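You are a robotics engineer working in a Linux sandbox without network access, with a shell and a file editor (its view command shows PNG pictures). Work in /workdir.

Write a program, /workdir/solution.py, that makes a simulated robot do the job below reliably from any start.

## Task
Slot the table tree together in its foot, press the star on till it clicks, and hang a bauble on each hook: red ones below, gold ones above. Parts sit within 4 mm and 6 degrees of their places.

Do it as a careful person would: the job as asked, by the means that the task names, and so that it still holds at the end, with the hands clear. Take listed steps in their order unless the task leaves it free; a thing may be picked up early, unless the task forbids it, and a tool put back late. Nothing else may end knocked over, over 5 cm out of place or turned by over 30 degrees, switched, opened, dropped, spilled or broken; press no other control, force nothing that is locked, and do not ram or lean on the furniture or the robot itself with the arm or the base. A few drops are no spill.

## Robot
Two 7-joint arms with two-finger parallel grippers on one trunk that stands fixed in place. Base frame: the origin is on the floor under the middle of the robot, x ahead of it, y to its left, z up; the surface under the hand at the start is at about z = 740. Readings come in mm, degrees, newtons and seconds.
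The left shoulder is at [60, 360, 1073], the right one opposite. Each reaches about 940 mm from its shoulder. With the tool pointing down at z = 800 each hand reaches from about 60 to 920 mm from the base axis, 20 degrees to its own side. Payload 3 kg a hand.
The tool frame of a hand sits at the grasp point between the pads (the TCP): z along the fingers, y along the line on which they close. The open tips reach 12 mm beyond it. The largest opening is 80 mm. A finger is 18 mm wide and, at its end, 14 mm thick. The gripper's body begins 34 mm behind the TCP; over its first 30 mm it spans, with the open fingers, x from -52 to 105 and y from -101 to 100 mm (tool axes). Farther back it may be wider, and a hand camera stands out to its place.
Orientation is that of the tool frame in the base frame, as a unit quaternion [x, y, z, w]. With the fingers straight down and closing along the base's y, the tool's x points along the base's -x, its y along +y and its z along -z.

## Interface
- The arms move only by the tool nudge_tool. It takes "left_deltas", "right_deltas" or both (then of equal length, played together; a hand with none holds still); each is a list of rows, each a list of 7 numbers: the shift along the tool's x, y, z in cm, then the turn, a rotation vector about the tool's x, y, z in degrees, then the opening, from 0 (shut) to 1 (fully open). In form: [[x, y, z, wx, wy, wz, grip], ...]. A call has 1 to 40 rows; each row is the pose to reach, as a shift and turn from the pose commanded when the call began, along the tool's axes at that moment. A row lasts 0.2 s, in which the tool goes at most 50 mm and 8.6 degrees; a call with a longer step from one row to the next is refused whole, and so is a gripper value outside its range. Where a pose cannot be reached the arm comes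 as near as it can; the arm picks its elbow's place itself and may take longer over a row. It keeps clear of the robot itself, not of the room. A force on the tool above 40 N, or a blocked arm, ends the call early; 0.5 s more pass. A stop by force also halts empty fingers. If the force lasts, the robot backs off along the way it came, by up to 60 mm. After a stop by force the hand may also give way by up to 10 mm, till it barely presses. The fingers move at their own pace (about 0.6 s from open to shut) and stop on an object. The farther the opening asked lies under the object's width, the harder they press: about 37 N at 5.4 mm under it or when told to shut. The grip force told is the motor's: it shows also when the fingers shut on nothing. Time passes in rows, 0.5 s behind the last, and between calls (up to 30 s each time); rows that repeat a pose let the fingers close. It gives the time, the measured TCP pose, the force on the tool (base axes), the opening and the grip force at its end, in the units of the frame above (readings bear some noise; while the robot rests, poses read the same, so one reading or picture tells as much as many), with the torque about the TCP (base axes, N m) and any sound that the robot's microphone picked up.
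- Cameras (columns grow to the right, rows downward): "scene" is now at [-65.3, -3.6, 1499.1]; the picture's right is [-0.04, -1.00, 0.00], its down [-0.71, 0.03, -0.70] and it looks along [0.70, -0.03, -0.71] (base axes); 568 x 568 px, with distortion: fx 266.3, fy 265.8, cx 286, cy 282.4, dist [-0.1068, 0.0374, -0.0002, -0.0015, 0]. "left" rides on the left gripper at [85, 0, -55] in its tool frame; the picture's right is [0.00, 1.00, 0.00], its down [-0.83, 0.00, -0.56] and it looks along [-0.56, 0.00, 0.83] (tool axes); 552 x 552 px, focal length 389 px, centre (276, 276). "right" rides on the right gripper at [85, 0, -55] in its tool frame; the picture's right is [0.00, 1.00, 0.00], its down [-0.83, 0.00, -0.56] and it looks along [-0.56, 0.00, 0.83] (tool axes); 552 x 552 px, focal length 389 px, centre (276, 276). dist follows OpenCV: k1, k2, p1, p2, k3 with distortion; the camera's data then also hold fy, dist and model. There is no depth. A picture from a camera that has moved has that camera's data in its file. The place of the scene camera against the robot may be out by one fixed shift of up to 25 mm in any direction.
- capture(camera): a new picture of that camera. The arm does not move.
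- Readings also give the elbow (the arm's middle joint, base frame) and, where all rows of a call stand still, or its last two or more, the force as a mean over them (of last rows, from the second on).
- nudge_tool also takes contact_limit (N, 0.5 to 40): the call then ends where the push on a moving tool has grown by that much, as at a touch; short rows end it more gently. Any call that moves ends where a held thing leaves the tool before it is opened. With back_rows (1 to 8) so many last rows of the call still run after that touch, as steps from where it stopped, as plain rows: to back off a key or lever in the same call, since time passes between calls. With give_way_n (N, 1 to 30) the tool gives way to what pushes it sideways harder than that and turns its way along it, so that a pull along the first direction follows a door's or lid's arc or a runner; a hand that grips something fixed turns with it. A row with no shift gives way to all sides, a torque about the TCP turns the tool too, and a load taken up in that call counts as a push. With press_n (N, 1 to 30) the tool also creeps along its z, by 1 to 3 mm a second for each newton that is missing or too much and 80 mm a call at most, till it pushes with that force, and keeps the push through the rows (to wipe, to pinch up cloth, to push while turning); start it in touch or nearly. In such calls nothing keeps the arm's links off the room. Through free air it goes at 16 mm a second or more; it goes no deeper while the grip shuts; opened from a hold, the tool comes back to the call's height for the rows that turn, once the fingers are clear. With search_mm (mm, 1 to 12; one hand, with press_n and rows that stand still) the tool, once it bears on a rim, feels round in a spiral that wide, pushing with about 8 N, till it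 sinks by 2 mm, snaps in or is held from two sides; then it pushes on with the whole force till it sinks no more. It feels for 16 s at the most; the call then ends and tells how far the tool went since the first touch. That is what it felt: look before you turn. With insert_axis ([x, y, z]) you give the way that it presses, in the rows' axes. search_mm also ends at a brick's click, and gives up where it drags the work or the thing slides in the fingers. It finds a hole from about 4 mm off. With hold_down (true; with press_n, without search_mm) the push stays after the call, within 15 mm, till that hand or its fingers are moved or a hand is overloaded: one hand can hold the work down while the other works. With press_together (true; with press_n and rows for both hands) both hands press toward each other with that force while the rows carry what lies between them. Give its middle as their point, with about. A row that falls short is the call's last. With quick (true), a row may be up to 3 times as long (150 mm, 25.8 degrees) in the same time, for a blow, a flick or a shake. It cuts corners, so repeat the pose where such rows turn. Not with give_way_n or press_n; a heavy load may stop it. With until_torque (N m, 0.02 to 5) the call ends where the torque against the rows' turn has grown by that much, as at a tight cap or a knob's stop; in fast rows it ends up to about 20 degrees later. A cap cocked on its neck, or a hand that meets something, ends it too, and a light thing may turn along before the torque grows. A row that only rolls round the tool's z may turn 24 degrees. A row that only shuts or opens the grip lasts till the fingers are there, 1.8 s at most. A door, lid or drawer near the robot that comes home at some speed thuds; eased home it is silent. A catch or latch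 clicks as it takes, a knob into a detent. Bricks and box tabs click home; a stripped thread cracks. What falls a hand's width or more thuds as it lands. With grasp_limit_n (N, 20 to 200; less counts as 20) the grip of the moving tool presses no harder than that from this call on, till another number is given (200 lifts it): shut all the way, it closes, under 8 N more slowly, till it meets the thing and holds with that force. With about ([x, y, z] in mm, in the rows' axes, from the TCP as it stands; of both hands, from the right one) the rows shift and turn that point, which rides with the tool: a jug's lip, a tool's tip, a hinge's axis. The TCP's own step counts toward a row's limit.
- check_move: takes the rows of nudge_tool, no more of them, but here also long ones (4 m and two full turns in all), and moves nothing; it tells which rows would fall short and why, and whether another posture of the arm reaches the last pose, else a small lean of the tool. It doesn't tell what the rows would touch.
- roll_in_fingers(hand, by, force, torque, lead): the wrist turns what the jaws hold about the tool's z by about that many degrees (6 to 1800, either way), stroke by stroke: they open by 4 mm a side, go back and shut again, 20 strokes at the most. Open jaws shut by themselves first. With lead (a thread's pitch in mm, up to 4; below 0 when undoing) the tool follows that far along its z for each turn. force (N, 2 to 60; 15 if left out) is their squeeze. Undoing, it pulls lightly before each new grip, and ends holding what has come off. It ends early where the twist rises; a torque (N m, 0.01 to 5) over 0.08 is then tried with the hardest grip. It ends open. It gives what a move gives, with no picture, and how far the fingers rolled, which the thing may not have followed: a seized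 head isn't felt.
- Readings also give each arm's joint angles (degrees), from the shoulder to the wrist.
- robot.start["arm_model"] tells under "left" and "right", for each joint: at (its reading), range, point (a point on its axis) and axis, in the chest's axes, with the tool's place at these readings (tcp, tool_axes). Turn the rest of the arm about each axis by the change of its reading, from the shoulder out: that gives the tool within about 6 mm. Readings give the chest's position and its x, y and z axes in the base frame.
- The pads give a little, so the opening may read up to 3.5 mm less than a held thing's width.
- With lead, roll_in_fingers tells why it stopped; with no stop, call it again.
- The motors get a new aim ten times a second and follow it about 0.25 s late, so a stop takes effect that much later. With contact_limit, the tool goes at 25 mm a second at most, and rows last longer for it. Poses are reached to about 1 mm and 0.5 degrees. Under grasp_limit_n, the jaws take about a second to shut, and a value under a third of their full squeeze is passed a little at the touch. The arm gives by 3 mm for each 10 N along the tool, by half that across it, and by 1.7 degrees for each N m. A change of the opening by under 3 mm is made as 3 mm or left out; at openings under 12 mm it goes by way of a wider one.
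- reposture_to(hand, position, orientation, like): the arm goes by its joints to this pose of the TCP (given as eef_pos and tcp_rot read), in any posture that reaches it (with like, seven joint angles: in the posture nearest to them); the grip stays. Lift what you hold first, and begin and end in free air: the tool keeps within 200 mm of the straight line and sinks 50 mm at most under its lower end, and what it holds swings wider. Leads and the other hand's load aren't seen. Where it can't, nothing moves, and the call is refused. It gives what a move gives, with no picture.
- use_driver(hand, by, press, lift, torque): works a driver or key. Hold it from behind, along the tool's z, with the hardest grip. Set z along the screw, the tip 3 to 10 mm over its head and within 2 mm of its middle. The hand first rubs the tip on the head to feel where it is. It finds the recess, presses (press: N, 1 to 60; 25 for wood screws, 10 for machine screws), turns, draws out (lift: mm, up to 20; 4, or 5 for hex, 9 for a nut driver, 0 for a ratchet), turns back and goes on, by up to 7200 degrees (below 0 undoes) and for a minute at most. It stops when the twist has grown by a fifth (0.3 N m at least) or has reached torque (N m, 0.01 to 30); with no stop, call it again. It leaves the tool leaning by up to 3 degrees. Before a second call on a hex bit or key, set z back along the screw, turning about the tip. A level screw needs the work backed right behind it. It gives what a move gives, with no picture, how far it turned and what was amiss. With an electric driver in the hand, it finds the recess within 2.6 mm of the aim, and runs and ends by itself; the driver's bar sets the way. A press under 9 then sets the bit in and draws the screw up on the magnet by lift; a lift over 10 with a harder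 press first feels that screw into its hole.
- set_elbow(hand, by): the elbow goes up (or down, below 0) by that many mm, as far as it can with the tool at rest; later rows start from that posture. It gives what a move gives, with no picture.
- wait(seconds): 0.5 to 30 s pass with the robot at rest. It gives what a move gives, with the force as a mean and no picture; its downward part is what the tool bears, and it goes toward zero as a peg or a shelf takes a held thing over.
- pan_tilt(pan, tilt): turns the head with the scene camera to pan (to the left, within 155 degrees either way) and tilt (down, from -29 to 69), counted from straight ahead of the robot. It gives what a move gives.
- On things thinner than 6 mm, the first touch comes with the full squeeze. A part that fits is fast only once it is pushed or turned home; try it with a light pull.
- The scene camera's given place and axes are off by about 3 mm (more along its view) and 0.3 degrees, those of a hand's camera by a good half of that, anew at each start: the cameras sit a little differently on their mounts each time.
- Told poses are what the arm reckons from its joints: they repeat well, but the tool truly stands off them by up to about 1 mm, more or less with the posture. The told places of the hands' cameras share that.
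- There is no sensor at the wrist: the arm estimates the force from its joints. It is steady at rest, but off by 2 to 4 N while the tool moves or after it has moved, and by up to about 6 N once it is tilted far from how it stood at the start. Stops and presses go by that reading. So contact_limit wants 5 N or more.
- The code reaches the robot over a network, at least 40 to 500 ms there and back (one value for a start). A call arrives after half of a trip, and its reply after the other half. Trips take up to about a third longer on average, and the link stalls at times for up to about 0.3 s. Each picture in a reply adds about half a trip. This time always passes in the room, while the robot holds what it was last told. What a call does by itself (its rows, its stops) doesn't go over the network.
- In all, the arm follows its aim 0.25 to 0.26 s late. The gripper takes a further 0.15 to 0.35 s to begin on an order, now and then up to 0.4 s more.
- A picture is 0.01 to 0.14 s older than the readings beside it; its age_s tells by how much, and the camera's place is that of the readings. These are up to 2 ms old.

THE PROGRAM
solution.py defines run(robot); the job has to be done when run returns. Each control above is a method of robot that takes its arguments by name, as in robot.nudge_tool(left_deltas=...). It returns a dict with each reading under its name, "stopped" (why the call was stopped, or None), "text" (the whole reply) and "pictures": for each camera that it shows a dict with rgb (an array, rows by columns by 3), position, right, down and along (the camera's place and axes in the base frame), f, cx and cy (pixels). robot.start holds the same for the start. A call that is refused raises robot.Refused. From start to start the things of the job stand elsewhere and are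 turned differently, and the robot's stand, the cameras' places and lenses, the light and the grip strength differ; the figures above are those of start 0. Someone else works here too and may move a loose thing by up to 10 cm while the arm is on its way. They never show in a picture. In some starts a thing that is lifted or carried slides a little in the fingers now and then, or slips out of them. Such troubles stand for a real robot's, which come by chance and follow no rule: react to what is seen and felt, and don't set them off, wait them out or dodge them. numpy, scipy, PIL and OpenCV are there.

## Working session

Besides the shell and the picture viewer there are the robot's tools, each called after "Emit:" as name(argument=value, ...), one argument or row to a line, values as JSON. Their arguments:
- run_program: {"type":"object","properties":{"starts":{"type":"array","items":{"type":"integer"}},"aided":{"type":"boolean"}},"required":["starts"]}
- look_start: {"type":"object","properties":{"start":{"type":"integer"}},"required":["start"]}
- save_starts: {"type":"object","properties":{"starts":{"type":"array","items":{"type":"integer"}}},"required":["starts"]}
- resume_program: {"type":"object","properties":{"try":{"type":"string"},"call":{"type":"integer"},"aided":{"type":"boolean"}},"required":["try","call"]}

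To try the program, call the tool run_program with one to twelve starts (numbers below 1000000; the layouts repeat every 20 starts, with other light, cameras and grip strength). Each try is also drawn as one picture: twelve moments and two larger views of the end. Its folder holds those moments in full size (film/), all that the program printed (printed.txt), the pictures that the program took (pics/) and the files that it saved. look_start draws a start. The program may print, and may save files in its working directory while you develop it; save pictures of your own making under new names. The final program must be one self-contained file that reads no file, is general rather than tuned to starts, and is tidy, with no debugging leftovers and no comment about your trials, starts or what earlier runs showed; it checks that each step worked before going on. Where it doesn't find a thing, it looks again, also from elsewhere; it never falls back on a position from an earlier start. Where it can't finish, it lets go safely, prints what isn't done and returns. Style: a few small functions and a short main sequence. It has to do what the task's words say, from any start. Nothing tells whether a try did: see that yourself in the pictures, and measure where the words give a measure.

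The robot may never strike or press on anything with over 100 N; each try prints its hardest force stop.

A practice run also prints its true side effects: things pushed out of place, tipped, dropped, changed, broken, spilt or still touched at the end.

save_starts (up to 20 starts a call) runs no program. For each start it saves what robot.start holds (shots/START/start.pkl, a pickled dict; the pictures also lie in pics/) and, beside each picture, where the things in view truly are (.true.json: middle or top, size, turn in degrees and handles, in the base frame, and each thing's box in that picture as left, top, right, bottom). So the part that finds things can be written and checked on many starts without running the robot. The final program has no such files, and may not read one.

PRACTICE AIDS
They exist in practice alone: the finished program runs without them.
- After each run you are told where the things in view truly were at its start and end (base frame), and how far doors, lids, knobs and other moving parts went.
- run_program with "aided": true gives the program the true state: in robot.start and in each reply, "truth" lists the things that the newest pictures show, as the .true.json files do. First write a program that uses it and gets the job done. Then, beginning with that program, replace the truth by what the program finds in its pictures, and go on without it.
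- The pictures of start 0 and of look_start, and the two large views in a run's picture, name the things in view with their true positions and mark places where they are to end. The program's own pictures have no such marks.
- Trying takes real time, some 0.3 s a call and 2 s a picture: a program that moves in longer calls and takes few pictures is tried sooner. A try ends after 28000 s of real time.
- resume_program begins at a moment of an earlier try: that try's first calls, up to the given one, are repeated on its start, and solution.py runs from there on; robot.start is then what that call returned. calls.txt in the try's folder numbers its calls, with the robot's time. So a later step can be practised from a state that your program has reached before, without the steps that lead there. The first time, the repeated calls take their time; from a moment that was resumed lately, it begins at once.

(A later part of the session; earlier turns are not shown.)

Emit:
run_program(
  starts=[1018,615,4020,4023,4024,4027,4029,4031,4032,4035,4036,4038],
)

```text
start 1018: the program ran to its end; ended at 937 s after 564 calls; force stops 0; side effects: none; picture: runs/116_start1018/film.png
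truly, at the start (base frame, mm): tree foot middle [677.0, 27.0, 750.0], turned -146.0 degrees; four-hook tree half middle [910.0, 83.0, 844.0], turned -115.0 degrees; two-hook tree half middle [846.0, 136.0, 850.0], turned -115.0 degrees; hanging bauble middle [516.0, -99.0, 776.0], turned -145.0 degrees; hanging bauble middle [502.0, -182.0, 776.0], turned -145.0 degrees; hanging bauble middle [467.0, -133.0, 776.0], turned -145.0 degrees; hanging bauble middle [551.0, -147.0, 776.0], turned -145.0 degrees; hanging bauble middle [418.0, -168.0, 776.0], turned -145.0 degrees; hanging bauble middle [453.0, -217.0, 776.0], turned -145.0 degrees; tree star middle [537.0, -231.0, 785.0], turned 125.0 degrees; bauble board middle [502.0, -182.0, 751.0], turned -145.0 degrees; tree board middle [880.0, 115.0, 748.0], turned -115.0 degrees
truly, at the end (base frame, mm): tree foot middle [681.0, 23.0, 750.0], turned -143.0 degrees; four-hook tree half middle [680.0, 23.0, 846.0], turned -143.0 degrees; two-hook tree half middle [674.0, 32.0, 852.0], turned 126.0 degrees; hanging bauble middle [619.0, -23.0, 795.0], turned -144.0 degrees; hanging bauble middle [636.0, 84.0, 795.0], turned 126.0 degrees; hanging bauble middle [643.0, 74.0, 855.0], turned 126.0 degrees; hanging bauble middle [632.0, -13.0, 855.0], turned -143.0 degrees; hanging bauble middle [741.0, 69.0, 795.0], turned 37.0 degrees; hanging bauble middle [731.0, 61.0, 855.0], turned 37.0 degrees; tree star middle [680.0, 24.0, 975.0], turned 84.0 degrees; bauble board middle [502.0, -182.0, 751.0], turned -145.0 degrees
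The tree is done.

start 615: the program ran to its end; ended at 935 s after 520 calls; force stops 0; side effects: none; picture: runs/116_start615/film.png
truly, at the start (base frame, mm): tree foot middle [741.0, 5.0, 750.0], turned -133.0 degrees; four-hook tree half middle [865.0, 197.0, 844.0], turned -105.0 degrees; two-hook tree half middle [793.0, 238.0, 850.0], turned -105.0 degrees; hanging bauble middle [565.0, -89.0, 776.0], turned -172.0 degrees; hanging bauble middle [514.0, -157.0, 776.0], turned -172.0 degrees; hanging bauble middle [506.0, -98.0, 776.0], turned -172.0 degrees; hanging bauble middle [574.0, -148.0, 776.0], turned -172.0 degrees; hanging bauble middle [446.0, -107.0, 776.0], turned -172.0 degrees; hanging bauble middle [455.0, -166.0, 776.0], turned -172.0 degrees; tree star middle [523.0, -217.0, 785.0], turned 98.0 degrees; bauble board middle [514.0, -157.0, 751.0], turned -172.0 degrees; tree board middle [831.0, 223.0, 748.0], turned -105.0 degrees
truly, at the end (base frame, mm): tree foot middle [742.0, 5.0, 750.0], turned -148.0 degrees; four-hook tree half middle [742.0, 5.0, 846.0], turned -148.0 degrees; two-hook tree half middle [737.0, 14.0, 852.0], turned 122.0 degrees; hanging bauble middle [678.0, -35.0, 795.0], turned -148.0 degrees; hanging bauble middle [703.0, 69.0, 795.0], turned 122.0 degrees; hanging bauble middle [710.0, 57.0, 855.0], turned 122.0 degrees; hanging bauble middle [690.0, -28.0, 855.0], turned -147.0 degrees; hanging bauble middle [807.0, 46.0, 795.0], turned 32.0 degrees; hanging bauble middle [794.0, 38.0, 855.0], turned 32.0 degrees; tree star middle [742.0, 5.0, 975.0], turned 63.0 degrees; bauble board middle [515.0, -157.0, 751.0], turned -172.0 degrees
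The tree is done.

start 4020: the program ran to its end; ended at 1030 s after 668 calls; force stops 0; side effects: none; picture: runs/116_start4020/film.png
truly, at the start (base frame, mm): tree foot middle [730.0, -47.0, 750.0], turned -164.0 degrees; four-hook tree half middle [837.0, 201.0, 844.0], turned -131.0 degrees; two-hook tree half middle [791.0, 270.0, 850.0], turned -131.0 degrees; hanging bauble middle [489.0, -112.0, 776.0], turned -122.0 degrees; hanging bauble middle [508.0, -194.0, 776.0], turned -122.0 degrees; hanging bauble middle [457.0, -162.0, 776.0], turned -122.0 degrees; hanging bauble middle [540.0, -143.0, 776.0], turned -122.0 degrees; hanging bauble middle [426.0, -213.0, 776.0], turned -122.0 degrees; hanging bauble middle [477.0, -245.0, 776.0], turned -122.0 degrees; tree star middle [559.0, -226.0, 785.0], turned 148.0 degrees; bauble board middle [508.0, -194.0, 751.0], turned -122.0 degrees; tree board middle [818.0, 240.0, 748.0], turned -131.0 degrees
truly, at the end (base frame, mm): tree foot middle [714.0, -38.0, 750.0], turned -163.0 degrees; four-hook tree half middle [714.0, -38.0, 846.0], turned -162.0 degrees; two-hook tree half middle [711.0, -28.0, 852.0], turned 106.0 degrees; hanging bauble middle [642.0, -61.0, 795.0], turned -162.0 degrees; hanging bauble middle [693.0, 35.0, 795.0], turned 106.0 degrees; hanging bauble middle [697.0, 22.0, 855.0], turned 107.0 degrees; hanging bauble middle [656.0, -56.0, 855.0], turned -161.0 degrees; hanging bauble middle [789.0, -14.0, 795.0], turned 18.0 degrees; hanging bauble middle [774.0, -18.0, 855.0], turned 18.0 degrees; tree star middle [714.0, -38.0, 975.0], turned -105.0 degrees; bauble board middle [509.0, -194.0, 751.0], turned -122.0 degrees
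press_star: the part has slipped from the right hand
hang_bauble: the tree has moved
The tree is done.

start 4023: the program ran to its end; ended at 2966 s after 2141 calls; force stops 0; side effects: none; picture: runs/116_start4023/film.png
truly, at the start (base frame, mm): tree foot middle [754.0, 6.0, 750.0], turned -130.0 degrees; four-hook tree half middle [846.0, 214.0, 844.0], turned -116.0 degrees; two-hook tree half middle [784.0, 268.0, 850.0], turned -116.0 degrees; hanging bauble middle [422.0, -43.0, 776.0], turned -119.0 degrees; hanging bauble middle [445.0, -125.0, 776.0], turned -119.0 degrees; hanging bauble middle [393.0, -95.0, 776.0], turned -119.0 degrees; hanging bauble middle [474.0, -73.0, 776.0], turned -119.0 degrees; hanging bauble middle [363.0, -148.0, 776.0], turned -119.0 degrees; hanging bauble middle [415.0, -177.0, 776.0], turned -119.0 degrees; tree star middle [497.0, -155.0, 785.0], turned 151.0 degrees; bauble board middle [445.0, -125.0, 751.0], turned -119.0 degrees; tree board middle [818.0, 246.0, 748.0], turned -116.0 degrees
truly, at the end (base frame, mm): tree foot middle [758.0, 8.0, 750.0], turned -62.0 degrees; four-hook tree half middle [758.0, 8.0, 846.0], turned -62.0 degrees; two-hook tree half middle [748.0, 3.0, 852.0], turned -153.0 degrees; hanging bauble middle [423.0, -44.0, 776.0], turned -120.0 degrees; hanging bauble middle [692.0, -26.0, 795.0], turned -153.0 degrees; hanging bauble middle [703.0, -21.0, 855.0], turned -150.0 degrees; hanging bauble middle [475.0, -74.0, 776.0], turned -120.0 degrees; hanging bauble middle [723.0, 74.0, 795.0], turned 118.0 degrees; hanging bauble middle [730.0, 61.0, 855.0], turned 119.0 degrees; tree star middle [758.0, 8.0, 975.0], turned 145.0 degrees; bauble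 board middle [446.0, -126.0, 751.0], turned -120.0 degrees
of reach
hang_bauble: the star is out of reach
hang_bauble: the star is out of reach
hang_bauble: the star is out of reach
hang_bauble: the star is out of reach
hang_bauble: the star is out of reach
hang_bauble: the star is out of reach
hang_bauble: the star is out of reach
hang_bauble: the star is out of reach
right_tree: the star is out of reach
right_tree: the star is out of reach
right_tree: the star is out of reach
right_tree: the star is out of reach
right_tree: the star is out of reach
right_tree: the star is out of reach
right_tree: the star is out of reach
right_tree: the star is out of reach
hang_bauble: the star is out of reach
hang_bauble: the star is out of reach
hang_bauble: the star is out of reach
hang_bauble: the star is out of reach
hang_bauble: the star is out of reach
hang_bauble: the star is out of reach
hang_bauble: the star is out of reach
hang_bauble: the star is out of reach
hang_bauble: the star is out of reach
hang_bauble: the star is out of reach
hang_bauble: the star is out of reach
hang_bauble: the star is out of reach
hang_bauble: the star is out of reach
hang_bauble: the star is out of reach
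hang_bauble: the star is out of reach
hang_bauble: the star is out of reach
right_tree: the star is out of reach
right_tree: the star is out of reach
right_tree: the star is out of reach
right_tree: the star is out of reach
right_tree: the star is out of reach
right_tree: the star is out of reach
right_tree: the star is out of reach
right_tree: the star is out of reach
hang_bauble: the star is out of reach
hang_bauble: the star is out of reach
hang_bauble: the star is out of reach
hang_bauble: the star is out of reach
hang_bauble: the star is out of reach
hang_bauble: the star is out of reach
hang_bauble: the star is out of reach
hang_bauble: the star is out of reach
hang_bauble: the star is out of reach
hang_bauble: the star is out of reach
hang_bauble: the star is out of reach
hang_bauble: the star is out of reach
hang_bauble: the star is out of reach
hang_bauble: the star is out of reach
hang_bauble: the star is out of reach
hang_bauble: the star is out of reach
right_tree: the star is out of reach
right_tree: the star is out of reach
right_tree: the star is out of reach
right_tree: the star is out of reach
right_tree: the star is out of reach
right_tree: the star is out of reach
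right_tree: the star is out of reach
right_tree: the star is out of reach
Not done: hang a red bauble on the near side, hang a gold bauble on the near side.

start 4024: the program ran to its end; ended at 845 s after 497 calls; force stops 0; side effects: none; picture: runs/116_start4024/film.png
truly, at the start (base frame, mm): tree foot middle [722.0, 8.0, 750.0], turned -146.0 degrees; four-hook tree half middle [858.0, 118.0, 844.0], turned -167.0 degrees; two-hook tree half middle [861.0, 201.0, 850.0], turned -167.0 degrees; hanging bauble middle [605.0, -95.0, 776.0], turned -154.0 degrees; hanging bauble middle [577.0, -175.0, 776.0], turned -154.0 degrees; hanging bauble middle [551.0, -121.0, 776.0], turned -154.0 degrees; hanging bauble middle [631.0, -149.0, 776.0], turned -154.0 degrees; hanging bauble middle [497.0, -147.0, 776.0], turned -154.0 degrees; hanging bauble middle [523.0, -201.0, 776.0], turned -154.0 degrees; tree star middle [604.0, -229.0, 785.0], turned 116.0 degrees; bauble board middle [577.0, -175.0, 751.0], turned -154.0 degrees
truly, at the end (base frame, mm): tree foot middle [718.0, 7.0, 750.0], turned -145.0 degrees; four-hook tree half middle [719.0, 7.0, 846.0], turned -145.0 degrees; two-hook tree half middle [713.0, 15.0, 852.0], turned 124.0 degrees; hanging bauble middle [657.0, -36.0, 795.0], turned -145.0 degrees; hanging bauble middle [677.0, 69.0, 795.0], turned 124.0 degrees; hanging bauble middle [684.0, 58.0, 855.0], turned 124.0 degrees; hanging bauble middle [668.0, -28.0, 855.0], turned -146.0 degrees; hanging bauble middle [780.0, 50.0, 795.0], turned 37.0 degrees; hanging bauble middle [771.0, 43.0, 855.0], turned 38.0 degrees; tree star middle [719.0, 7.0, 975.0], turned 78.0 degrees; bauble board middle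 [577.0, -175.0, 751.0], turned -154.0 degrees
The tree is done.

start 4027: the program ran to its end; ended at 839 s after 549 calls; force stops 0; side effects: none; picture: runs/116_start4027/film.png
truly, at the start (base frame, mm): tree foot middle [677.0, 4.0, 750.0], turned -114.0 degrees; four-hook tree half middle [930.0, 73.0, 844.0], turned -146.0 degrees; two-hook tree half middle [904.0, 152.0, 850.0], turned -146.0 degrees; hanging bauble middle [525.0, -77.0, 776.0], turned -118.0 degrees; hanging bauble middle [549.0, -158.0, 776.0], turned -118.0 degrees; hanging bauble middle [496.0, -130.0, 776.0], turned -118.0 degrees; hanging bauble middle [577.0, -105.0, 776.0], turned -118.0 degrees; hanging bauble middle [468.0, -182.0, 776.0], turned -118.0 degrees; hanging bauble middle [521.0, -211.0, 776.0], turned -118.0 degrees; tree star middle [602.0, -187.0, 785.0], turned 152.0 degrees; bauble board middle [549.0, -158.0, 751.0], turned -118.0 degrees
truly, at the end (base frame, mm): tree foot middle [677.0, 4.0, 750.0], turned -117.0 degrees; four-hook tree half middle [677.0, 3.0, 846.0], turned -117.0 degrees; two-hook tree half middle [667.0, 8.0, 852.0], turned 154.0 degrees; hanging bauble middle [643.0, -63.0, 795.0], turned -117.0 degrees; hanging bauble middle [610.0, 36.0, 795.0], turned 154.0 degrees; hanging bauble middle [623.0, 30.0, 855.0], turned 154.0 degrees; hanging bauble middle [650.0, -50.0, 855.0], turned -117.0 degrees; hanging bauble middle [710.0, 69.0, 795.0], turned 63.0 degrees; hanging bauble middle [704.0, 58.0, 855.0], turned 63.0 degrees; tree star middle [677.0, 4.0, 975.0], turned 78.0 degrees; bauble board middle [550.0, -158.0, 751.0], turned -118.0 degrees
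The tree is done.

start 4029: the program ran to its end; ended at 929 s after 650 calls; force stops 0; side effects: none; picture: runs/116_start4029/film.png
truly, at the start (base frame, mm): tree foot middle [733.0, 24.0, 750.0], turned -152.0 degrees; four-hook tree half middle [926.0, 101.0, 844.0], turned -127.0 degrees; two-hook tree half middle [875.0, 167.0, 850.0], turned -127.0 degrees; hanging bauble middle [506.0, -48.0, 776.0], turned -141.0 degrees; hanging bauble middle [497.0, -133.0, 776.0], turned -141.0 degrees; hanging bauble middle [459.0, -86.0, 776.0], turned -141.0 degrees; hanging bauble middle [544.0, -95.0, 776.0], turned -141.0 degrees; hanging bauble middle [412.0, -123.0, 776.0], turned -141.0 degrees; hanging bauble middle [450.0, -170.0, 776.0], turned -141.0 degrees; tree star middle [534.0, -179.0, 785.0], turned 129.0 degrees; bauble board middle [497.0, -133.0, 751.0], turned -141.0 degrees
truly, at the end (base frame, mm): tree foot middle [732.0, 20.0, 750.0], turned -148.0 degrees; four-hook tree half middle [732.0, 19.0, 846.0], turned -148.0 degrees; two-hook tree half middle [727.0, 28.0, 852.0], turned 121.0 degrees; hanging bauble middle [670.0, -20.0, 795.0], turned -148.0 degrees; hanging bauble middle [694.0, 83.0, 795.0], turned 121.0 degrees; hanging bauble middle [681.0, -12.0, 855.0], turned 30.0 degrees; hanging bauble middle [702.0, 70.0, 855.0], turned 121.0 degrees; hanging bauble middle [797.0, 59.0, 795.0], turned 33.0 degrees; hanging bauble middle [783.0, 51.0, 855.0], turned 32.0 degrees; tree star middle [733.0, 19.0, 975.0], turned 81.0 degrees; bauble board middle [497.0, -133.0, 751.0], turned -141.0 degrees
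hang_bauble: the part has slipped from the right hand
hang_bauble: the part has slipped from the right hand
The tree is done.

start 4031: the program ran to its end; ended at 845 s after 552 calls; force stops 0; side effects: none; picture: runs/116_start4031/film.png
truly, at the start (base frame, mm): tree foot middle [728.0, -5.0, 750.0], turned -158.0 degrees; four-hook tree half middle [944.0, 93.0, 844.0], turned -105.0 degrees; two-hook tree half middle [872.0, 134.0, 850.0], turned -105.0 degrees; hanging bauble middle [528.0, -88.0, 776.0], turned -134.0 degrees; hanging bauble middle [530.0, -173.0, 776.0], turned -134.0 degrees; hanging bauble middle [487.0, -132.0, 776.0], turned -134.0 degrees; hanging bauble middle [572.0, -130.0, 776.0], turned -134.0 degrees; hanging bauble middle [445.0, -175.0, 776.0], turned -134.0 degrees; hanging bauble middle [489.0, -216.0, 776.0], turned -134.0 degrees; tree star middle [574.0, -214.0, 785.0], turned 136.0 degrees; bauble board middle [530.0, -173.0, 751.0], turned -134.0 degrees
truly, at the end (base frame, mm): tree foot middle [726.0, -3.0, 750.0], turned -157.0 degrees; four-hook tree half middle [726.0, -3.0, 846.0], turned -157.0 degrees; two-hook tree half middle [722.0, 6.0, 852.0], turned 112.0 degrees; hanging bauble middle [657.0, -33.0, 795.0], turned -156.0 degrees; hanging bauble middle [697.0, 67.0, 795.0], turned 112.0 degrees; hanging bauble middle [702.0, 53.0, 855.0], turned 112.0 degrees; hanging bauble middle [669.0, -28.0, 855.0], turned -156.0 degrees; hanging bauble middle [797.0, 27.0, 795.0], turned 23.0 degrees; hanging bauble middle [783.0, 21.0, 855.0], turned 23.0 degrees; tree star middle [726.0, -4.0, 975.0], turned 79.0 degrees; bauble board middle [530.0, -173.0, 751.0], turned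 -134.0 degrees
The tree is done.

start 4032: the program ran to its end; ended at 1024 s after 544 calls; force stops 0; side effects: none; picture: runs/116_start4032/film.png
truly, at the start (base frame, mm): tree foot middle [701.0, -38.0, 750.0], turned -162.0 degrees; four-hook tree half middle [861.0, 140.0, 844.0], turned -111.0 degrees; two-hook tree half middle [794.0, 189.0, 850.0], turned -111.0 degrees; hanging bauble middle [474.0, 2.0, 776.0], turned -134.0 degrees; hanging bauble middle [475.0, -83.0, 776.0], turned -134.0 degrees; hanging bauble middle [432.0, -41.0, 776.0], turned -134.0 degrees; hanging bauble middle [517.0, -40.0, 776.0], turned -134.0 degrees; hanging bauble middle [390.0, -84.0, 776.0], turned -134.0 degrees; hanging bauble middle [433.0, -126.0, 776.0], turned -134.0 degrees; tree star middle [518.0, -125.0, 785.0], turned 136.0 degrees; bauble board middle [475.0, -83.0, 751.0], turned -134.0 degrees; tree board middle [829.0, 169.0, 748.0], turned -111.0 degrees
truly, at the end (base frame, mm): tree foot middle [702.0, -34.0, 750.0], turned -162.0 degrees; four-hook tree half middle [701.0, -34.0, 846.0], turned -161.0 degrees; two-hook tree half middle [698.0, -24.0, 852.0], turned 108.0 degrees; hanging bauble middle [631.0, -59.0, 795.0], turned -161.0 degrees; hanging bauble middle [679.0, 37.0, 795.0], turned 108.0 degrees; hanging bauble middle [683.0, 25.0, 855.0], turned 107.0 degrees; hanging bauble middle [644.0, -54.0, 855.0], turned -161.0 degrees; hanging bauble middle [773.0, -9.0, 795.0], turned 20.0 degrees; hanging bauble middle [761.0, -13.0, 855.0], turned 19.0 degrees; tree star middle [702.0, -34.0, 975.0], turned 76.0 degrees; bauble board middle [475.0, -83.0, 751.0], turned -134.0 degrees
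The tree is done.

start 4035: the program ran to its end; ended at 1445 s after 906 calls; force stops 0; side effects: none; picture: runs/116_start4035/film.png
truly, at the start (base frame, mm): tree foot middle [741.0, 5.0, 750.0], turned -133.0 degrees; four-hook tree half middle [865.0, 196.0, 844.0], turned -105.0 degrees; two-hook tree half middle [793.0, 238.0, 850.0], turned -105.0 degrees; hanging bauble middle [565.0, -89.0, 776.0], turned -172.0 degrees; hanging bauble middle [514.0, -157.0, 776.0], turned -172.0 degrees; hanging bauble middle [506.0, -98.0, 776.0], turned -172.0 degrees; hanging bauble middle [574.0, -148.0, 776.0], turned -172.0 degrees; hanging bauble middle [446.0, -107.0, 776.0], turned -172.0 degrees; hanging bauble middle [455.0, -166.0, 776.0], turned -172.0 degrees; tree star middle [523.0, -217.0, 785.0], turned 98.0 degrees; bauble board middle [514.0, -157.0, 751.0], turned -172.0 degrees; tree board middle [831.0, 222.0, 748.0], turned -105.0 degrees
truly, at the end (base frame, mm): tree foot middle [740.0, 9.0, 750.0], turned -141.0 degrees; four-hook tree half middle [740.0, 9.0, 846.0], turned -141.0 degrees; two-hook tree half middle [734.0, 17.0, 852.0], turned 128.0 degrees; hanging bauble middle [682.0, -38.0, 795.0], turned -142.0 degrees; hanging bauble middle [694.0, 68.0, 795.0], turned 128.0 degrees; hanging bauble middle [691.0, -29.0, 856.0], turned 39.0 degrees; hanging bauble middle [702.0, 57.0, 855.0], turned 128.0 degrees; hanging bauble middle [799.0, 56.0, 795.0], turned 39.0 degrees; hanging bauble middle [788.0, 47.0, 855.0], turned 39.0 degrees; tree star middle [740.0, 9.0, 975.0], turned 69.0 degrees; bauble board middle [515.0, -155.0, 751.0], turned -171.0 degrees
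hang_bauble: the part has slipped from the right hand
hang_bauble: the right arm does not untwist
hang_bauble: the right arm does not untwist
hang_bauble: the right arm does not untwist
The tree is done.

start 4036: the program ran to its end; ended at 1195 s after 717 calls; force stops 0; side effects: none; picture: runs/116_start4036/film.png
truly, at the start (base frame, mm): tree foot middle [673.0, 7.0, 750.0], turned -137.0 degrees; four-hook tree half middle [903.0, 86.0, 844.0], turned -115.0 degrees; two-hook tree half middle [840.0, 140.0, 850.0], turned -115.0 degrees; hanging bauble middle [584.0, -61.0, 776.0], turned -149.0 degrees; hanging bauble middle [563.0, -143.0, 776.0], turned -149.0 degrees; hanging bauble middle [532.0, -92.0, 776.0], turned -149.0 degrees; hanging bauble middle [615.0, -113.0, 776.0], turned -149.0 degrees; hanging bauble middle [481.0, -123.0, 776.0], turned -149.0 degrees; hanging bauble middle [512.0, -174.0, 776.0], turned -149.0 degrees; tree star middle [594.0, -195.0, 785.0], turned 121.0 degrees; bauble board middle [563.0, -143.0, 751.0], turned -149.0 degrees; tree board middle [874.0, 118.0, 748.0], turned -115.0 degrees
truly, at the end (base frame, mm): tree foot middle [667.0, 4.0, 750.0], turned -137.0 degrees; four-hook tree half middle [668.0, 4.0, 846.0], turned -137.0 degrees; two-hook tree half middle [660.0, 12.0, 852.0], turned 133.0 degrees; hanging bauble middle [612.0, -49.0, 795.0], turned -137.0 degrees; hanging bauble middle [613.0, 61.0, 796.0], turned 129.0 degrees; hanging bauble middle [624.0, 51.0, 855.0], turned 133.0 degrees; hanging bauble middle [622.0, -40.0, 855.0], turned -136.0 degrees; hanging bauble middle [725.0, 58.0, 795.0], turned 43.0 degrees; hanging bauble middle [715.0, 49.0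, 855.0], turned 43.0 degrees; tree star middle [667.0, 4.0, 975.0], turned 80.0 degrees; bauble board middle [563.0, -143.0, 751.0], turned -149.0 degrees
hang_bauble: the tree has moved
hang_bauble: the tree has moved
hang_bauble: the tree has moved
hang_bauble: the tree has moved
The tree is done.

start 4038: the program ran to its end; ended at 1007 s after 577 calls; force stops 0; side effects: none; picture: runs/116_start4038/film.png
truly, at the start (base frame, mm): tree foot middle [677.0, 27.0, 750.0], turned -146.0 degrees; four-hook tree half middle [910.0, 83.0, 844.0], turned -115.0 degrees; two-hook tree half middle [846.0, 136.0, 850.0], turned -115.0 degrees; hanging bauble middle [516.0, -99.0, 776.0], turned -145.0 degrees; hanging bauble middle [502.0, -182.0, 776.0], turned -145.0 degrees; hanging bauble middle [467.0, -133.0, 776.0], turned -145.0 degrees; hanging bauble middle [551.0, -147.0, 776.0], turned -145.0 degrees; hanging bauble middle [418.0, -168.0, 776.0], turned -145.0 degrees; hanging bauble middle [453.0, -217.0, 776.0], turned -145.0 degrees; tree star middle [537.0, -231.0, 785.0], turned 125.0 degrees; bauble board middle [502.0, -182.0, 751.0], turned -145.0 degrees
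truly, at the end (base frame, mm): tree foot middle [675.0, 25.0, 750.0], turned -152.0 degrees; four-hook tree half middle [675.0, 25.0, 846.0], turned -152.0 degrees; two-hook tree half middle [670.0, 35.0, 852.0], turned 117.0 degrees; hanging bauble middle [608.0, -11.0, 795.0], turned -151.0 degrees; hanging bauble middle [641.0, 92.0, 795.0], turned 117.0 degrees; hanging bauble middle [621.0, -5.0, 855.0], turned -150.0 degrees; hanging bauble middle [646.0, 82.0, 855.0], turned 117.0 degrees; hanging bauble middle [741.0, 61.0, 795.0], turned 28.0 degrees; hanging bauble middle [731.0, 56.0, 855.0], turned 28.0 degrees; tree star middle [675.0, 25.0, 975.0], turned 75.0 degrees; bauble board middle [502.0, -182.0, 751.0], turned -145.0 degrees
hang_bauble: the part has slipped from the right hand
The tree is done.
```

```bash
cd /workdir && uniq -c runs/116_start4023/printed.txt | head; cat src/g_baubles.py
```

```text
      1 press_star: the part has slipped from the right hand
     16 hang_bauble: the star is out of reach
      8 right_tree: the star is out of reach
     16 hang_bauble: the star is out of reach
      8 right_tree: the star is out of reach
     16 hang_bauble: the star is out of reach
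      8 right_tree: the star is out of reach
      1 Not done: hang a red bauble on the near side, hang a gold bauble on the near side.
# ---------------------------------------------------------------- hanging the baubles

RING_GRASP = tool(BALL_DROP * Z, 0, 40) @ pose(-6 * Z)
OVER_TIP, RELEASE = 6.5, (0, 0.5, 2)
EASED = (1 - np.cos(np.linspace(0, np.pi, 40))) / 2
BALL_LEANS = range(-40, 21, 10)
SIDES = {'far': (FOUR, 180), 'left': (TWO, 0), 'near': (FOUR, 0)}
HOOKS = list(itertools.product(SIDES, NOTCH))


def side_pose(tree, side):
    """The frame of the half that bears this side's hooks, with x toward them."""
    half, turn = SIDES[side]
    return tree[half] @ pose(turn=turn * Z)


def on_hook(side, colour, out=0, up=0):
    """The pose of a bauble that hangs in its notch, or so far out from there and above."""
    return side @ pose(NOTCH[colour] + (out, 0, up + 0.4 - RING_HOLE - BALL_DROP), 180 * Z)


def loose_baubles(job, colour):
    """The baubles on the board or near it, and if none of them has this colour, those where one turns up."""
    def spot(view):
        return next((T for kind, T in spot_baubles([view], job.trimmings()) if kind == colour), None)

    baubles = spot_baubles(two_views(job.right, place_of(job.board), 320), job.trimmings())
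    if colour not in dict(baubles):
        baubles.append((colour, seek(job.right, spot, [], colour + ' bauble')[0]))
    return baubles


def move_tree(job, angle, by=0 * X):
    """Takes the tree by the star, sets it upright, slides it by so much and turns it as far as the wrist allows.

    Where the turning hand needs the room, the tree also slides off the wall.
    """
    arm, leaning, base = job.right, job.tree[TWO] @ job.star, place_of(job.tree[FOUR])
    star = upright(place_of(leaning), yaw_of(leaning))
    way = (base + by - place_of(star)) * (1, 1, 0)
    for stroke, lean in itertools.product((angle, angle / 2, angle / 4), (0, 15, 30)):
        grasps = [tool(38 * Z, flip, lean) for flip in (0, 180)]
        grasp = min(grasps, key=lambda grasp: abs(wrap(arm.roll(star @ grasp) + stroke / 2)))
        arc = [shifted(star, share * way) @ pose(turn=share * stroke * Z) @ grasp for share in EASED]
        backs = np.minimum.accumulate([0] + [arm.wall_gap(T) - 1 for T in arc[1:]])
        arc = [shifted(T, back * WALL) for T, back in zip(arc, backs)]
        if arm.can_reach(*arc):
            arm.take(leaning, STAR_MODEL, inverse(leaning) @ arc[0], 32, 8, then=arc)
            start = arm.pose
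            try:
                arm.move(*arc[1:], turn=8.5)
            finally:
                turn = bearing(arm.pose[:3, 1]) - bearing(start[:3, 1])
                job.tree = job.after_move(turn, (place_of(arm.pose) - base) * (1, 1, 0)).tree
                arm.let_go(32)
            job.tree = find_tree(arm, job.tree)
            return
    raise Trouble('the star is out of reach')


def tree_moves(job):
    """Turns and slides that leave the tree near its place, within reach and clear of other things: the least first."""
    now, others = place_of(job.tree[FOUR]), Relief(job.low_things()[1:])
    places = [place_of(job.foot) + far * heading(way) for far in (20, 38) for way in range(0, 360, 45)]
    places = [p for p in places if others.below(p + 1.8 * DISC) > 0
              and job.right.slack(tool(p + (TREE_TOP + 38) * Z, job.right.facing(pose(p)), 0)) > 20]
    return [(angle, p - now) for p in [now, *places] for angle in (0, 15, -15, 30, -30, 45, -45, 60, -60)]


def bring_round(job, side):
    """Turns the tree till the hand gets at this side's hooks, past wall and loose baubles. Tells how many times."""
    def room(T):
        hands = [on_hook(T, colour, out) @ RING_GRASP for colour in NOTCH for out in (0, 20, 40)]
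        return min(min(relief.room(H, 32), job.right.wall_gap(H), job.right.slack(H) - 10,
                       WRIST_LIMIT - carry(H, -WRIST_BACK * Z) @ WALL) for H in hands)

    ahead, relief = job.right.facing(job.tree[FOUR]) + 180, Relief(job.low_things())
    for turns in range(4):
        now = side_pose(job.tree, side)
        if abs(wrap(yaw_of(now) - ahead)) < 45 and room(now) > 3:
            return turns
        liked = job.foot_yaw if side == 'near' else ahead
        ways = [ahead + turn for turn in range(-40, 41, 5)]
        way = min(ways, key=lambda way: (-min(room(upright(place_of(now), way)), 12), abs(wrap(way - liked))))
        move_tree(job, wrap(way - yaw_of(now) - 60) + 60)
    raise Trouble('the tree does not come round')


def ring_toward_hand(job, bauble):
    """The bauble's pose with the side of its ring toward the hand that the hand gets at, if there is one."""
    T = bauble @ pose(turn=180 * round(wrap(30 - yaw_of(bauble)) / 180) * Z)
    sides = [T, T @ pose(turn=180 * Z)] if tilt_of(T) > 15 else [T]
    return next((T for T in sides if job.right.fits(job.relief(bauble), T @ RING_GRASP, 34)), None)


def ball_grip(centre, yaw, lean):
    return tool(centre, yaw, lean) @ pose(-6 * Z)


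def ball_grasps(bauble, board):
    """Grasps round a bauble's ball, each with its lean, and an opening that lets the fingers past the ring."""
    for yaw, lean, aside in itertools.product(yaw_of(board) + np.arange(0, 360, 15), BALL_LEANS, (0, 4, -4)):
        grasp = inverse(bauble) @ ball_grip(place_of(bauble) + aside * heading(yaw), yaw, lean)
        x, y, z = carry(inverse(grasp) @ RING_PLACE, RING.bulk).T
        jut = np.max(np.abs(y) * (np.abs(x) < 13) * (z < 14))
        yield grasp, lean, np.clip(2 * jut + 18, 2 * BALL_RADIUS + 16, 80)


def stand_bauble(job, colour, bauble):
    """Sets a bauble in a free seat, as nearly upright as the hand can, or first moves the tree out of its way."""
    def ways_in(relief):
        return sum(job.right.fits(relief, bauble @ grasp, opening) for grasp, _, opening in grasps)

    def bother(arm, grasp, lean, opening, end):
        tilt, off_centre = tilt_of(ball_grip(0 * Z, 0, end) @ inverse(grasp)), np.linalg.norm(carry(grasp, 6 * Z))
        twist = abs(wrap(bearing((bauble @ grasp)[:3, 1]) - arm.facing(bauble) - 90 + 10 * arm.sign))
        return tilt + np.hypot(lean, end) / 5 + 10 * (opening + off_centre) + max(twist - 100, 0)

    def plans(arm):
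        moves = [(*way_in, end) for way_in in grasps for end in BALL_LEANS]
        for grasp, _, opening, end in sorted(moves, key=lambda move: bother(arm, *move)):
            turns = (ball_grip(0 * Z, way, end) @ inverse(grasp) for way in range(0, 360, 30))
            yield grasp, opening, (shifted(T, seat - place_of(T)) for T in turns for seat in seats)

    grasps, relief = list(ball_grasps(bauble, job.board)), job.relief(bauble)
    if not ways_in(relief):
        move = max(tree_moves(job), key=lambda move: min(ways_in(job.after_move(*move).relief(bauble)), 6))
        if move[0] or move[1].any():
            return move_tree(job, *move)
    seats = carry(job.board, np.vstack(list(SEATS.values())) + (SEAT_HEIGHT + 2) * Z)
    seats = [seat for seat in seats if relief.below(seat + DISC / 2) > 0]
    stand_up(job, relief, bauble, bauble_model(colour), 2 * BALL_RADIUS, plans)


def take_bauble(job, side, colour):
    """Brings this side of the tree round, and lifts the bauble of this colour that the hand gets at best."""
    def bother(bauble):
        free, standing = ring_toward_hand(job, bauble) is not None, tilt_of(bauble) < 15
        return not free, standing != free, place_of(bauble) @ heading(30)

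    arm = job.right
    for _ in range(8):
        job.loose = loose_baubles(job, colour)
        chosen = min((T for kind, T in job.loose if kind == colour), key=bother)
        job.loose = [(kind, T) for kind, T in job.loose if T is not chosen]
        if ring_toward_hand(job, chosen) is not None:
            bring_round(job, side)
        height = LOW_Z if apart(chosen, job.board)[0] < 100 else None
        seen = spot_baubles(two_views(arm, carry(chosen, 8 * Z), 180, height), job.trimmings())
        seen = sorted((T for kind, T in seen if kind == colour), key=lambda T: apart(T, chosen))
        require(seen and apart(seen[0], chosen)[0] < 50, 'the bauble is no longer where it was seen')
        bauble = ring_toward_hand(job, seen[0])
        if bauble is None:
            stand_bauble(job, colour, seen[0])
        elif not bring_round(job, side):
            arm.take(bauble, bauble_model(colour), RING_GRASP, 34, 20, height)
            return arm.lift()
    raise Trouble('the bauble does not stay standing')


def note_ring(arm):
    """Sees, against the tree, how far the held bauble's ring has slid and rolled in the fingers. Gives the view."""
    view, centred = arm.look(at_load=True), pose(-BALL_DROP * Z)
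    ring = arm.pose @ arm.held @ inverse(centred)
    seen, share, _ = fit([view], RING_ON_GREEN, ring, (1, 2, 3, 10, 10, 0), 5)
    require(share > 0.25, 'the bauble does not show in the hand')
    view.hide_thing(RING_ON_GREEN[1:], seen)
    slip = inverse(ring) @ seen
    arm.held = arm.held @ inverse(centred) @ pose(place_of(slip), turn_of(slip) * X) @ centred
    return view


def bring_to_hook(job, side, colour):
    """Brings the held bauble's ring before the tip of its hook, if the tree still stands where it did."""
    def grip(out, up):
        return on_hook(side_pose(job.tree, side), colour, out, up) @ inverse(arm.held)

    arm = job.right
    out, _, up = NOTCH['gold'] + (55, 0, 15) - NOTCH[colour]
    arm.travel(grip(out, up), LOW_Z, then=[grip(18, OVER_TIP), grip(0, OVER_TIP), grip(0, 0), grip(70, 30)])
    along, across = (FOUR, TWO) if SIDES[side][0] is FOUR else (TWO, FOUR)
    half, share, _ = fit([note_ring(arm)], model(across), job.tree[across], (2, 2, 2, 0, 0, 0), 5,
                         [(along, job.tree[along])], FOOT_Z + 18)
    require(share > 0.3 and apart(half, job.tree[across])[0] < 3.5, 'the tree has moved')
    arm.move(grip(18, OVER_TIP), step=10)


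def seat_bauble(job, side, colour):
    """Passes the ring over the hook's tip and lets it go in the notch, right in the middle, or it would hang askew."""
    def grip(frame, up):
        return on_hook(frame, colour, 0, up) @ inverse(arm.held)

    arm, frame, notch = job.right, side_pose(job.tree, side), pose(NOTCH[colour])
    try:
        arm.move(grip(frame, OVER_TIP), step=4, stay=1)
        seen = fit([note_ring(arm)], NOTCH_MODEL, frame @ notch, (0, 2, 0, 0, 0, 0), 3)[0]
        goal = grip(seen @ pose(RELEASE) @ inverse(notch), 0)
        for _ in range(10):
            arm.move(goal, step=2, stay=1)
            if abs((inverse(goal) @ arm.pose)[1, 3]) < 0.25:
                break
    finally:
        arm.let_go(32, away=70 * frame[:3, 0] + 30 * Z)


def off_notch(views, tree, side, colour):
    """How far from its place a ball of this colour shows under its hook on this side, or None if none does."""
    place = on_hook(side_pose(tree, side), colour)
    seen, share, _ = fit(views, model(BALLS[colour]), place, (2, 3, 2, 0, 0, 0), 6, tree.items())
    return place_of(inverse(place) @ seen) if share > 0.22 and apart(seen, place)[0] < 10 else None


def hang_bauble(job, side, colour):
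    """Works till a bauble of this colour is seen to hang straight in the notch of its hook on this side."""
    arm = job.right
    for askew in (2, 2, 2, 2.5, 4):
        job.tree = find_tree(arm, job.tree)
        off = off_notch(arm.views, job.tree, side, colour)
        if off is None:
            take_bauble(job, side, colour)
            bring_to_hook(job, side, colour)
            seat_bauble(job, side, colour)
        elif np.all(np.abs(off) < (3, askew, 1.6)):
            return job.hung.append((side, colour))
        elif not bring_round(job, side):
            bauble = on_hook(side_pose(job.tree, side), colour, -off[0], off[2])
            arm.take(bauble, bauble_model(colour), RING_GRASP, 34, 20, entry=-30 * bauble[:3, 0] + 10 * Z)
            arm.push(shifted(arm.pose, (OVER_TIP - off[2]) * Z), step=2)
            seat_bauble(job, side, colour)
    raise Trouble('the bauble does not hang straight on its hook')


def right_tree(job):
    """Sets the tree upright if it leans in its slots, and turns it back if its foot is far from how it stood."""
    job.tree = find_tree(job.right, job.tree)
    for _ in range(3):
        back = wrap(job.foot_yaw - yaw_of(job.tree[FOUR]))
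        if max(map(tilt_of, job.tree.values())) < 1.2 and abs(back) < 18:
            return
        move_tree(job, back)
    raise Trouble('the tree does not stand as it should')


def check_baubles(job):
    """Looks from the other side which hooks bear their baubles."""
    clear_hands(job)
    yaw = yaw_of(side_pose(job.tree, 'left')) + 180
    views = [job.left.look_at(carry(job.tree[FOUR], 80 * Z), 320, yaw + aside, 30) for aside in (-15, 15)]
    job.left.park()
    job.hung = [hook for hook in HOOKS if any(off_notch([view], job.tree, *hook) is not None for view in views)]
```

```bash
cd /workdir && cat src/c_arm.py
```

```text
# ---------------------------------------------------------------- the arms

CLEAR_Z, LOW_Z, ELBOW_OUT = TABLE_Z + 290, TABLE_Z + 130, 1275
PLAIN_POSTURE = [0, 0, 0, 115, 0, 65, 10]
CAMERA_TILT = 34.3
CAMERA = pose((85, 0, -55), -CAMERA_TILT * Y) @ pose(turn=90 * Z)

# The way to the wall behind the table, and how far the hand may go that way at each height, past reels and a shelf.
WALL, WALL_LIMIT = heading(-44), ((1035, 1073, 1320, 1390), (750, 645, 645, 500))

# The wrist's middle joint sits behind the TCP and beside the tool's axis. Up to its limit it may be on any side.
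WRIST_BACK, WRIST_ASIDE, WRIST_LIMIT = 207, 88, 515
WRIST = Ball(70, 'white').bulk + (WRIST_ASIDE, 0, -WRIST_BACK)


def filled(*boxes):
    """Points all through these boxes, each given by opposite corners."""
    return np.array([point for low, high in boxes for point in itertools.product(
        *(np.linspace(a, b, 2 + (b - a) // 12) for a, b in zip(low, high)))])


# The gripper's body, its back, its camera, the box across from that, and the wrist; then a finger of the shut hand.
HAND = filled(((-21, -102, -100), (21, 102, -34)), ((-12, -82, -130), (12, 82, -100)), ((21, -15, -85), (105, 15, -48)),
              ((-52, -12, -80), (-21, 12, -46)), ((-42, -42, -272), (42, 42, -100)))
FINGER = filled(((-9, 0, -15), (9, 14, 12)), ((-9, 0, -34), (9, 30, -15)))


def fingers(T, opening):
    return [carry(T, (FINGER + opening / 2 * Y) * (1, side, 1)) for side in (1, -1)]


def whole_hand(T):
    return np.vstack([carry(T, HAND), *fingers(T, 50)])


class Relief:
    """A map of heights over the table, made of the hulls of these sets of points."""

    def __init__(self, things):
        heights = np.full((700, 700), TABLE_Z, np.float32)
        for points in sorted(things, key=lambda points: points[:, 2].max()):
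            cv2.fillConvexPoly(heights, cv2.convexHull(self.cells(points)), points[:, 2].max())
        self.heights = cv2.dilate(heights, np.ones((3, 3)))

    @staticmethod
    def cells(points):
        return np.int32(points[:, :2] / 2 + (0.5, 350.5)).clip(0, 699)

    def over(self, points):
        """How high these points are over the map."""
        columns, rows = self.cells(points).T
        return points[:, 2] - self.heights[rows, columns]

    def below(self, points):
        return self.over(points).min()

    def room(self, T, opening):
        """The room under the hand at this pose, less 3 mm for all but the fingers."""
        return min(self.below(carry(T, HAND)) - 3, *map(self.below, fingers(T, opening)))


class Trouble(Exception):
    """A step did not work."""


def require(condition, message):
    if not condition:
        raise Trouble(message)


class Arm:
    """One arm with its hand camera and that camera's last two views.

    While it carries a thing, load is that thing's model, held its pose in the tool's frame and source where it was.
    """

    def __init__(self, robot, side, relief):
        self.robot, self.side, self.relief = robot, side, relief
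        self.sign = sign = 1 if side == 'left' else -1
        self.shoulder, self.middle_yaw = np.array([60, 360 * sign, 1073]), -75 * sign
        self.rest = tool((370, 60 + 370 * sign, 1050), 0, 10)
        self.unbent = tool((490, 20 * sign, 1080), -20 * sign, 0)
        self.mount, self.gains, self.opening, self.heard, self.views = pose(), 1, 80, '', []
        self.held = self.load = self.source = None
        self.read(robot.start)

    def read(self, reply):
        turn = Rotation.from_quat(reply[self.side + '_tcp_rot']).as_rotvec()
        self.pose = pose(reply[self.side + '_eef_pos'], np.degrees(turn))
        self.width, self.joints = reply[self.side + '_gripper_width'], reply[self.side + '_joint angles']
        self.elbow_z, self.twist = reply[self.side + '_elbow'][2], pose(turn=self.sign * self.joints[6] * Z)
        self.heard += ''.join(line for line in reply['text'].splitlines() if line.startswith('heard'))
        if self.width < 1.5:
            self.held = None

    def work(self, control, **arguments):
        """Works a control of the robot and checks that the load is still held. Tells why it was stopped, if it was."""
        reply, loaded = control(**arguments), self.held is not None
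        self.read(reply)
        require(self.held is not None or not loaded, f'the part has slipped from the {self.side} hand')
        return reply['stopped']

    def rows(self, poses):
        """The rows for these poses. Their rotation vectors grow on past half a turn."""
        rows, last = [], 0 * Z
        for D in inverse(self.pose) @ np.array(poses):
            turn = turn_of(D)
            last = turn - 360 * unit(turn) if np.linalg.norm(turn - last) > 180 else turn
            rows.append([*(place_of(D) / 10).tolist(), *last.tolist(), self.opening / 80])
        return {self.side + '_deltas': rows}

    def push(self, *ways, step=40, turn=8, stay=0, **options):
        """Goes through these poses, or as far as it gets. Tells why it was stopped, if it was."""
        poses = between(self.pose, ways, step, turn) + [ways[-1]] * stay
        for first in range(0, len(poses), 40):
            batch = poses[first:first + 40]
            stopped = self.work(self.robot.nudge_tool, **self.rows(batch), **options)
            if stopped or apart(self.pose, batch[-1])[0] > 5:
                return stopped

    def move(self, *ways, leeway=4, **options):
        """Goes through these poses in free air, to within leeway mm of the last and half as many degrees."""
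        stopped = self.push(*ways, **options)
        if not stopped and 0.75 * leeway < apart(self.pose, ways[-1])[0] < 2 * leeway + 20:
            stopped = self.push(ways[-1], stay=1)
        far, angle = apart(self.pose, ways[-1])
        require(not stopped, stopped)
        require(max(far, 2 * angle) < leeway, f'the {self.side} hand fell short by {far:.0f} mm, {angle:.0f} degrees')

    def jaws(self, opening):
        self.opening = opening
        self.push(self.pose, stay=3)

    def slack(self, T):
        """By how many mm this tool pose lies within the arm's stretch."""
        x, y, z = carry(inverse(T), self.shoulder) + WRIST_BACK * Z
        return 719 - np.hypot(z, np.hypot(x, y) - WRIST_ASIDE)

    def roll(self, T):
        """How far this tool pose is turned from the middle of the wrist's range."""
        return wrap(bearing(T[:3, 1]) - 90 - self.middle_yaw)

    def strain(self, poses):
        """For each of these tool poses, roughly how near the elbow and the wrist's joints come to their ends.

        It is infinite where the forearm would come near the wall or the tree.
        """
        def angle(a, b):
            return np.degrees(np.arccos(np.clip(np.sum(a * b, axis=1), -1, 1)))

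        x, y, z, place = np.transpose(poses, (2, 0, 1))[..., :3]
        wrist = place - WRIST_BACK * z
        forearm = unit(wrist - self.shoulder - 400 * Z)
        hinge = unit(np.cross(forearm, z))
        shares = ((np.linalg.norm(wrist - self.shoulder, axis=1) - 520) / 160, (angle(forearm, z) - 80) / 55,
                  angle(hinge, unit(np.cross(Z, forearm))) / 110, angle(hinge, unit(y - x)) / 110)
        clear = (wrist @ WALL < WRIST_LIMIT) & (wrist @ Z > CLEAR_Z)
        return np.where(clear, np.sum(np.power(shares, 4), axis=0), np.inf)

    def facing(self, T):
        return bearing(place_of(T) - self.shoulder)

    def cargo(self):
        """Points round the held thing, in the tool's frame."""
        return np.zeros((1, 3)) if self.held is None else np.vstack(bulk_of(self.load, self.held))

    def wall_gap(self, T, body=HAND):
        points = carry(T, np.vstack([body, self.cargo()]))
        return np.min(np.interp(points[:, 2], *WALL_LIMIT) - points @ WALL)

    def off_wall(self, T, body=HAND):
        return shifted(T, min(self.wall_gap(T, body), 0) * WALL)

    def within_reach(self, T):
        """This pose, shifted till the arm is neither stretched nor folded right up, and off the wall."""
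        while self.slack(T) < 15:
            T = shifted(T, 5 * unit(self.shoulder - place_of(T)))
        while self.slack(T) > 485:
            T = shifted(T, 5 * heading(self.facing(T)))
        return self.off_wall(T)

    def route(self, goal, height=None):
        """Poses that lead to the goal clear of the wall, by way of this height or of one that clears the tree."""
        height = height or max(CLEAR_Z, FOOT_Z + PEG_TOP + 10 + np.linalg.norm(self.cargo(), axis=1).max())
        a, b = (self.within_reach(shifted(T, (height - T[2, 3]) * Z)) if T[2, 3] < height else T
                for T in (self.pose, goal))
        *rise, a = (self.off_wall(T, carry(self.twist, WRIST)) for T in between(self.pose, [a], 40, 8))
        middle = tool((place_of(a) + place_of(b)) / 2, self.middle_yaw + (self.roll(a) + self.roll(b)) / 2, 0)
        level = between(a, [middle, b] if abs(self.roll(a) - self.roll(b)) > 140 else [b], 38, 7.5)
        ways = [*rise, a, *map(self.within_reach, level[:-1]), b, goal]
        return list(map(self.off_wall, between(self.pose, ways, 44, 8)))

    def can_follow(self, poses):
        poses = poses[::-1][::len(poses) // 40 + 1][::-1]
        return 'every row is in reach' in self.robot.check_move(**self.rows(poses))['text']

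    def can_reach(self, *ways):
        return (min(min(self.slack(T) - 8, self.wall_gap(T)) for T in ways) > 0
                and self.can_follow(self.route(ways[0]) + list(ways[1:])))

    def go_toward(self, goal):
        """Goes to this pose, or at least to its place."""
        path = self.route(goal)
        if not self.can_follow(path):
            path = self.route(shifted(self.pose, place_of(goal) - place_of(self.pose)))
        stopped = self.push(*path)
        require(not stopped, stopped)

    def parked(self):
        return apart(self.pose, self.rest)[0] < 10

    def park(self):
        if not self.parked():
            self.go_toward(self.rest)

    def shift_elbow(self, by=400):
        self.work(self.robot.set_elbow, hand=self.side, by=by)

    def untwist(self):
        """Regains the plain posture far from the wall, with the elbow over the shoulder, where that takes no swing."""
        self.go_toward(self.unbent)
        for _ in range(5):
            self.shift_elbow()
            self.shift_elbow()
            try:
                stopped = self.work(self.robot.reposture_to, hand=self.side, like=PLAIN_POSTURE,
                                    position=place_of(self.unbent).tolist(),
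                                    orientation=Rotation.from_matrix(self.unbent[:3, :3]).as_quat().tolist())
                return require(not stopped, stopped)
            except self.robot.Refused:
                self.push(self.pose @ pose(turn=carry(self.twist, 20 * Y)), stay=1)
        raise Trouble(f'the {self.side} arm does not untwist')

    def travel(self, goal, height=None, then=(), **options):
        """Goes to a pose by way of this height, in a posture from which it can go on through further poses."""
        if not self.can_follow([*self.route(goal, height), *then]):
            self.untwist()
        self.move(*self.route(goal, height), stay=1, **options)

    def look(self, at_load=False):
        """A view of the hand camera with the fingers hidden, and the held thing too unless that is looked at."""
        view = View(self.robot.capture(camera=self.side)['pictures'][self.side], self.mount, self.gains)
        for points in fingers(self.pose, self.width):
            view.hide((points[:, None] + 2 * CORNERS).reshape(-1, 3))
        if self.held is not None and not at_load:
            view.hide_thing(self.load, self.pose @ self.held)
        self.views = [*self.views[-1:], view]
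        return view

    def look_at(self, target, distance, yaw, dip, height=None):
        """A view of the target from this distance or more, facing yaw and looking down by dip, past the load."""
        T, relief = tool((0, 0, 0), yaw, 90 - CAMERA_TILT - dip), self.relief()
        self.opening, sight = (80, Z) if self.held is None else (0, unit(Z + 0.3 * X))
        goals = [self.within_reach(shifted(T, target - carry(T @ CAMERA, (distance + more) * sight)))
                 for more in range(0, 241, 20)]
        aloft = self.within_reach(shifted(goals[-1], max(CLEAR_Z - goals[-1][2, 3], 0) * Z))
        self.travel(next((T for T in goals if relief.room(T, 80) > 15), aloft), height, leeway=40)
        if abs(self.joints[1]) > 20 and abs(self.joints[2]) > 60:
            self.shift_elbow()
        return self.look()

    def peek(self, T):
        """A pose short of this tool pose, from which the camera sees past the fingers."""
        aside = 20 * np.sign(wrap(self.facing(T) - self.middle_yaw) - self.roll(T))
        return self.within_reach(turned(T @ pose(-60 * Z), aside, place_of(T)))

    def fits(self, relief, T, opening):
        """Whether the hand gets at this pose from above, clear of the wall and of the things in the relief."""
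        return (relief.room(T, opening) > 0 and self.wall_gap(T) > 0 and 8 < self.slack(T) < 490
                and relief.room(self.peek(T), opening) > 5)

    def ease_wrist(self, T):
        """Swings the elbow out if the fingers point outward at a pose near by, so that the wrist can turn over."""
        if T[:3, 2] @ heading(self.facing(T)) > 0.4 and self.slack(T) > 200 and self.elbow_z > ELBOW_OUT + 20:
            self.shift_elbow(ELBOW_OUT - self.elbow_z)

    def take(self, thing, shapes, grasp, opening, width, height=None, then=(), entry=35 * Z):
        """Makes sure from close by that a thing is at this pose, comes in from the entry and shuts the fingers."""
        goal, self.opening = thing @ grasp, opening
        self.ease_wrist(goal)
        self.travel(self.peek(goal), height, [shifted(goal, entry), goal, *then], leeway=40)
        seen, share, _ = fit([self.look()], shapes, thing, (1, 1, 1, 0, 0, 0), 4)
        require(share > 0.15 and apart(seen, thing)[0] < 4, 'it is no longer where it was seen')
        self.move(shifted(goal, entry), step=12)
        self.shut_on(thing, shapes, grasp, width)

    def shut_on(self, thing, shapes, grasp, width):
        goal, opening = thing @ grasp, self.opening
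        self.push(goal, step=5, stay=1, contact_limit=10)
        require(apart(self.pose, goal)[0] < 4, 'something is in the way of the hand')
        self.jaws(0)
        if not width - 3.5 < self.width < width + 1.5:
            self.let_go(opening)
            raise Trouble('the grasp missed')
        self.held, self.load, self.source = inverse(self.pose) @ thing, shapes, thing

    def lift(self):
        self.move(shifted(self.pose, 20 * Z), self.within_reach(shifted(self.pose, 60 * Z)), step=15, leeway=20)

    def let_go(self, opening, away=None):
        self.jaws(opening)
        self.held = None
        self.move(self.pose @ pose(-45 * Z) if away is None else shifted(self.pose, away), step=15)

    def set_down(self, thing):
        """Carries the held thing as low as there is room, lowers it to this pose or a touch, and lets it go."""
        def clear(height):
            return all(min(relief.room(way, self.width), relief.below(carry(way, self.cargo()))) > 8
                       for way in self.route(shifted(T, 40 * Z), height))

        T, relief = thing @ inverse(self.held), self.relief()
        self.travel(shifted(T, 40 * Z), next(filter(clear, (T[2, 3] + 55, LOW_Z)), None), [T], step=25)
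        self.push(shifted(T, -1.5 * Z), step=2, contact_limit=6)
        self.let_go(min(self.width + 16, 80))

    def put_back(self):
        if self.held is not None:
            self.set_down(self.source)
```

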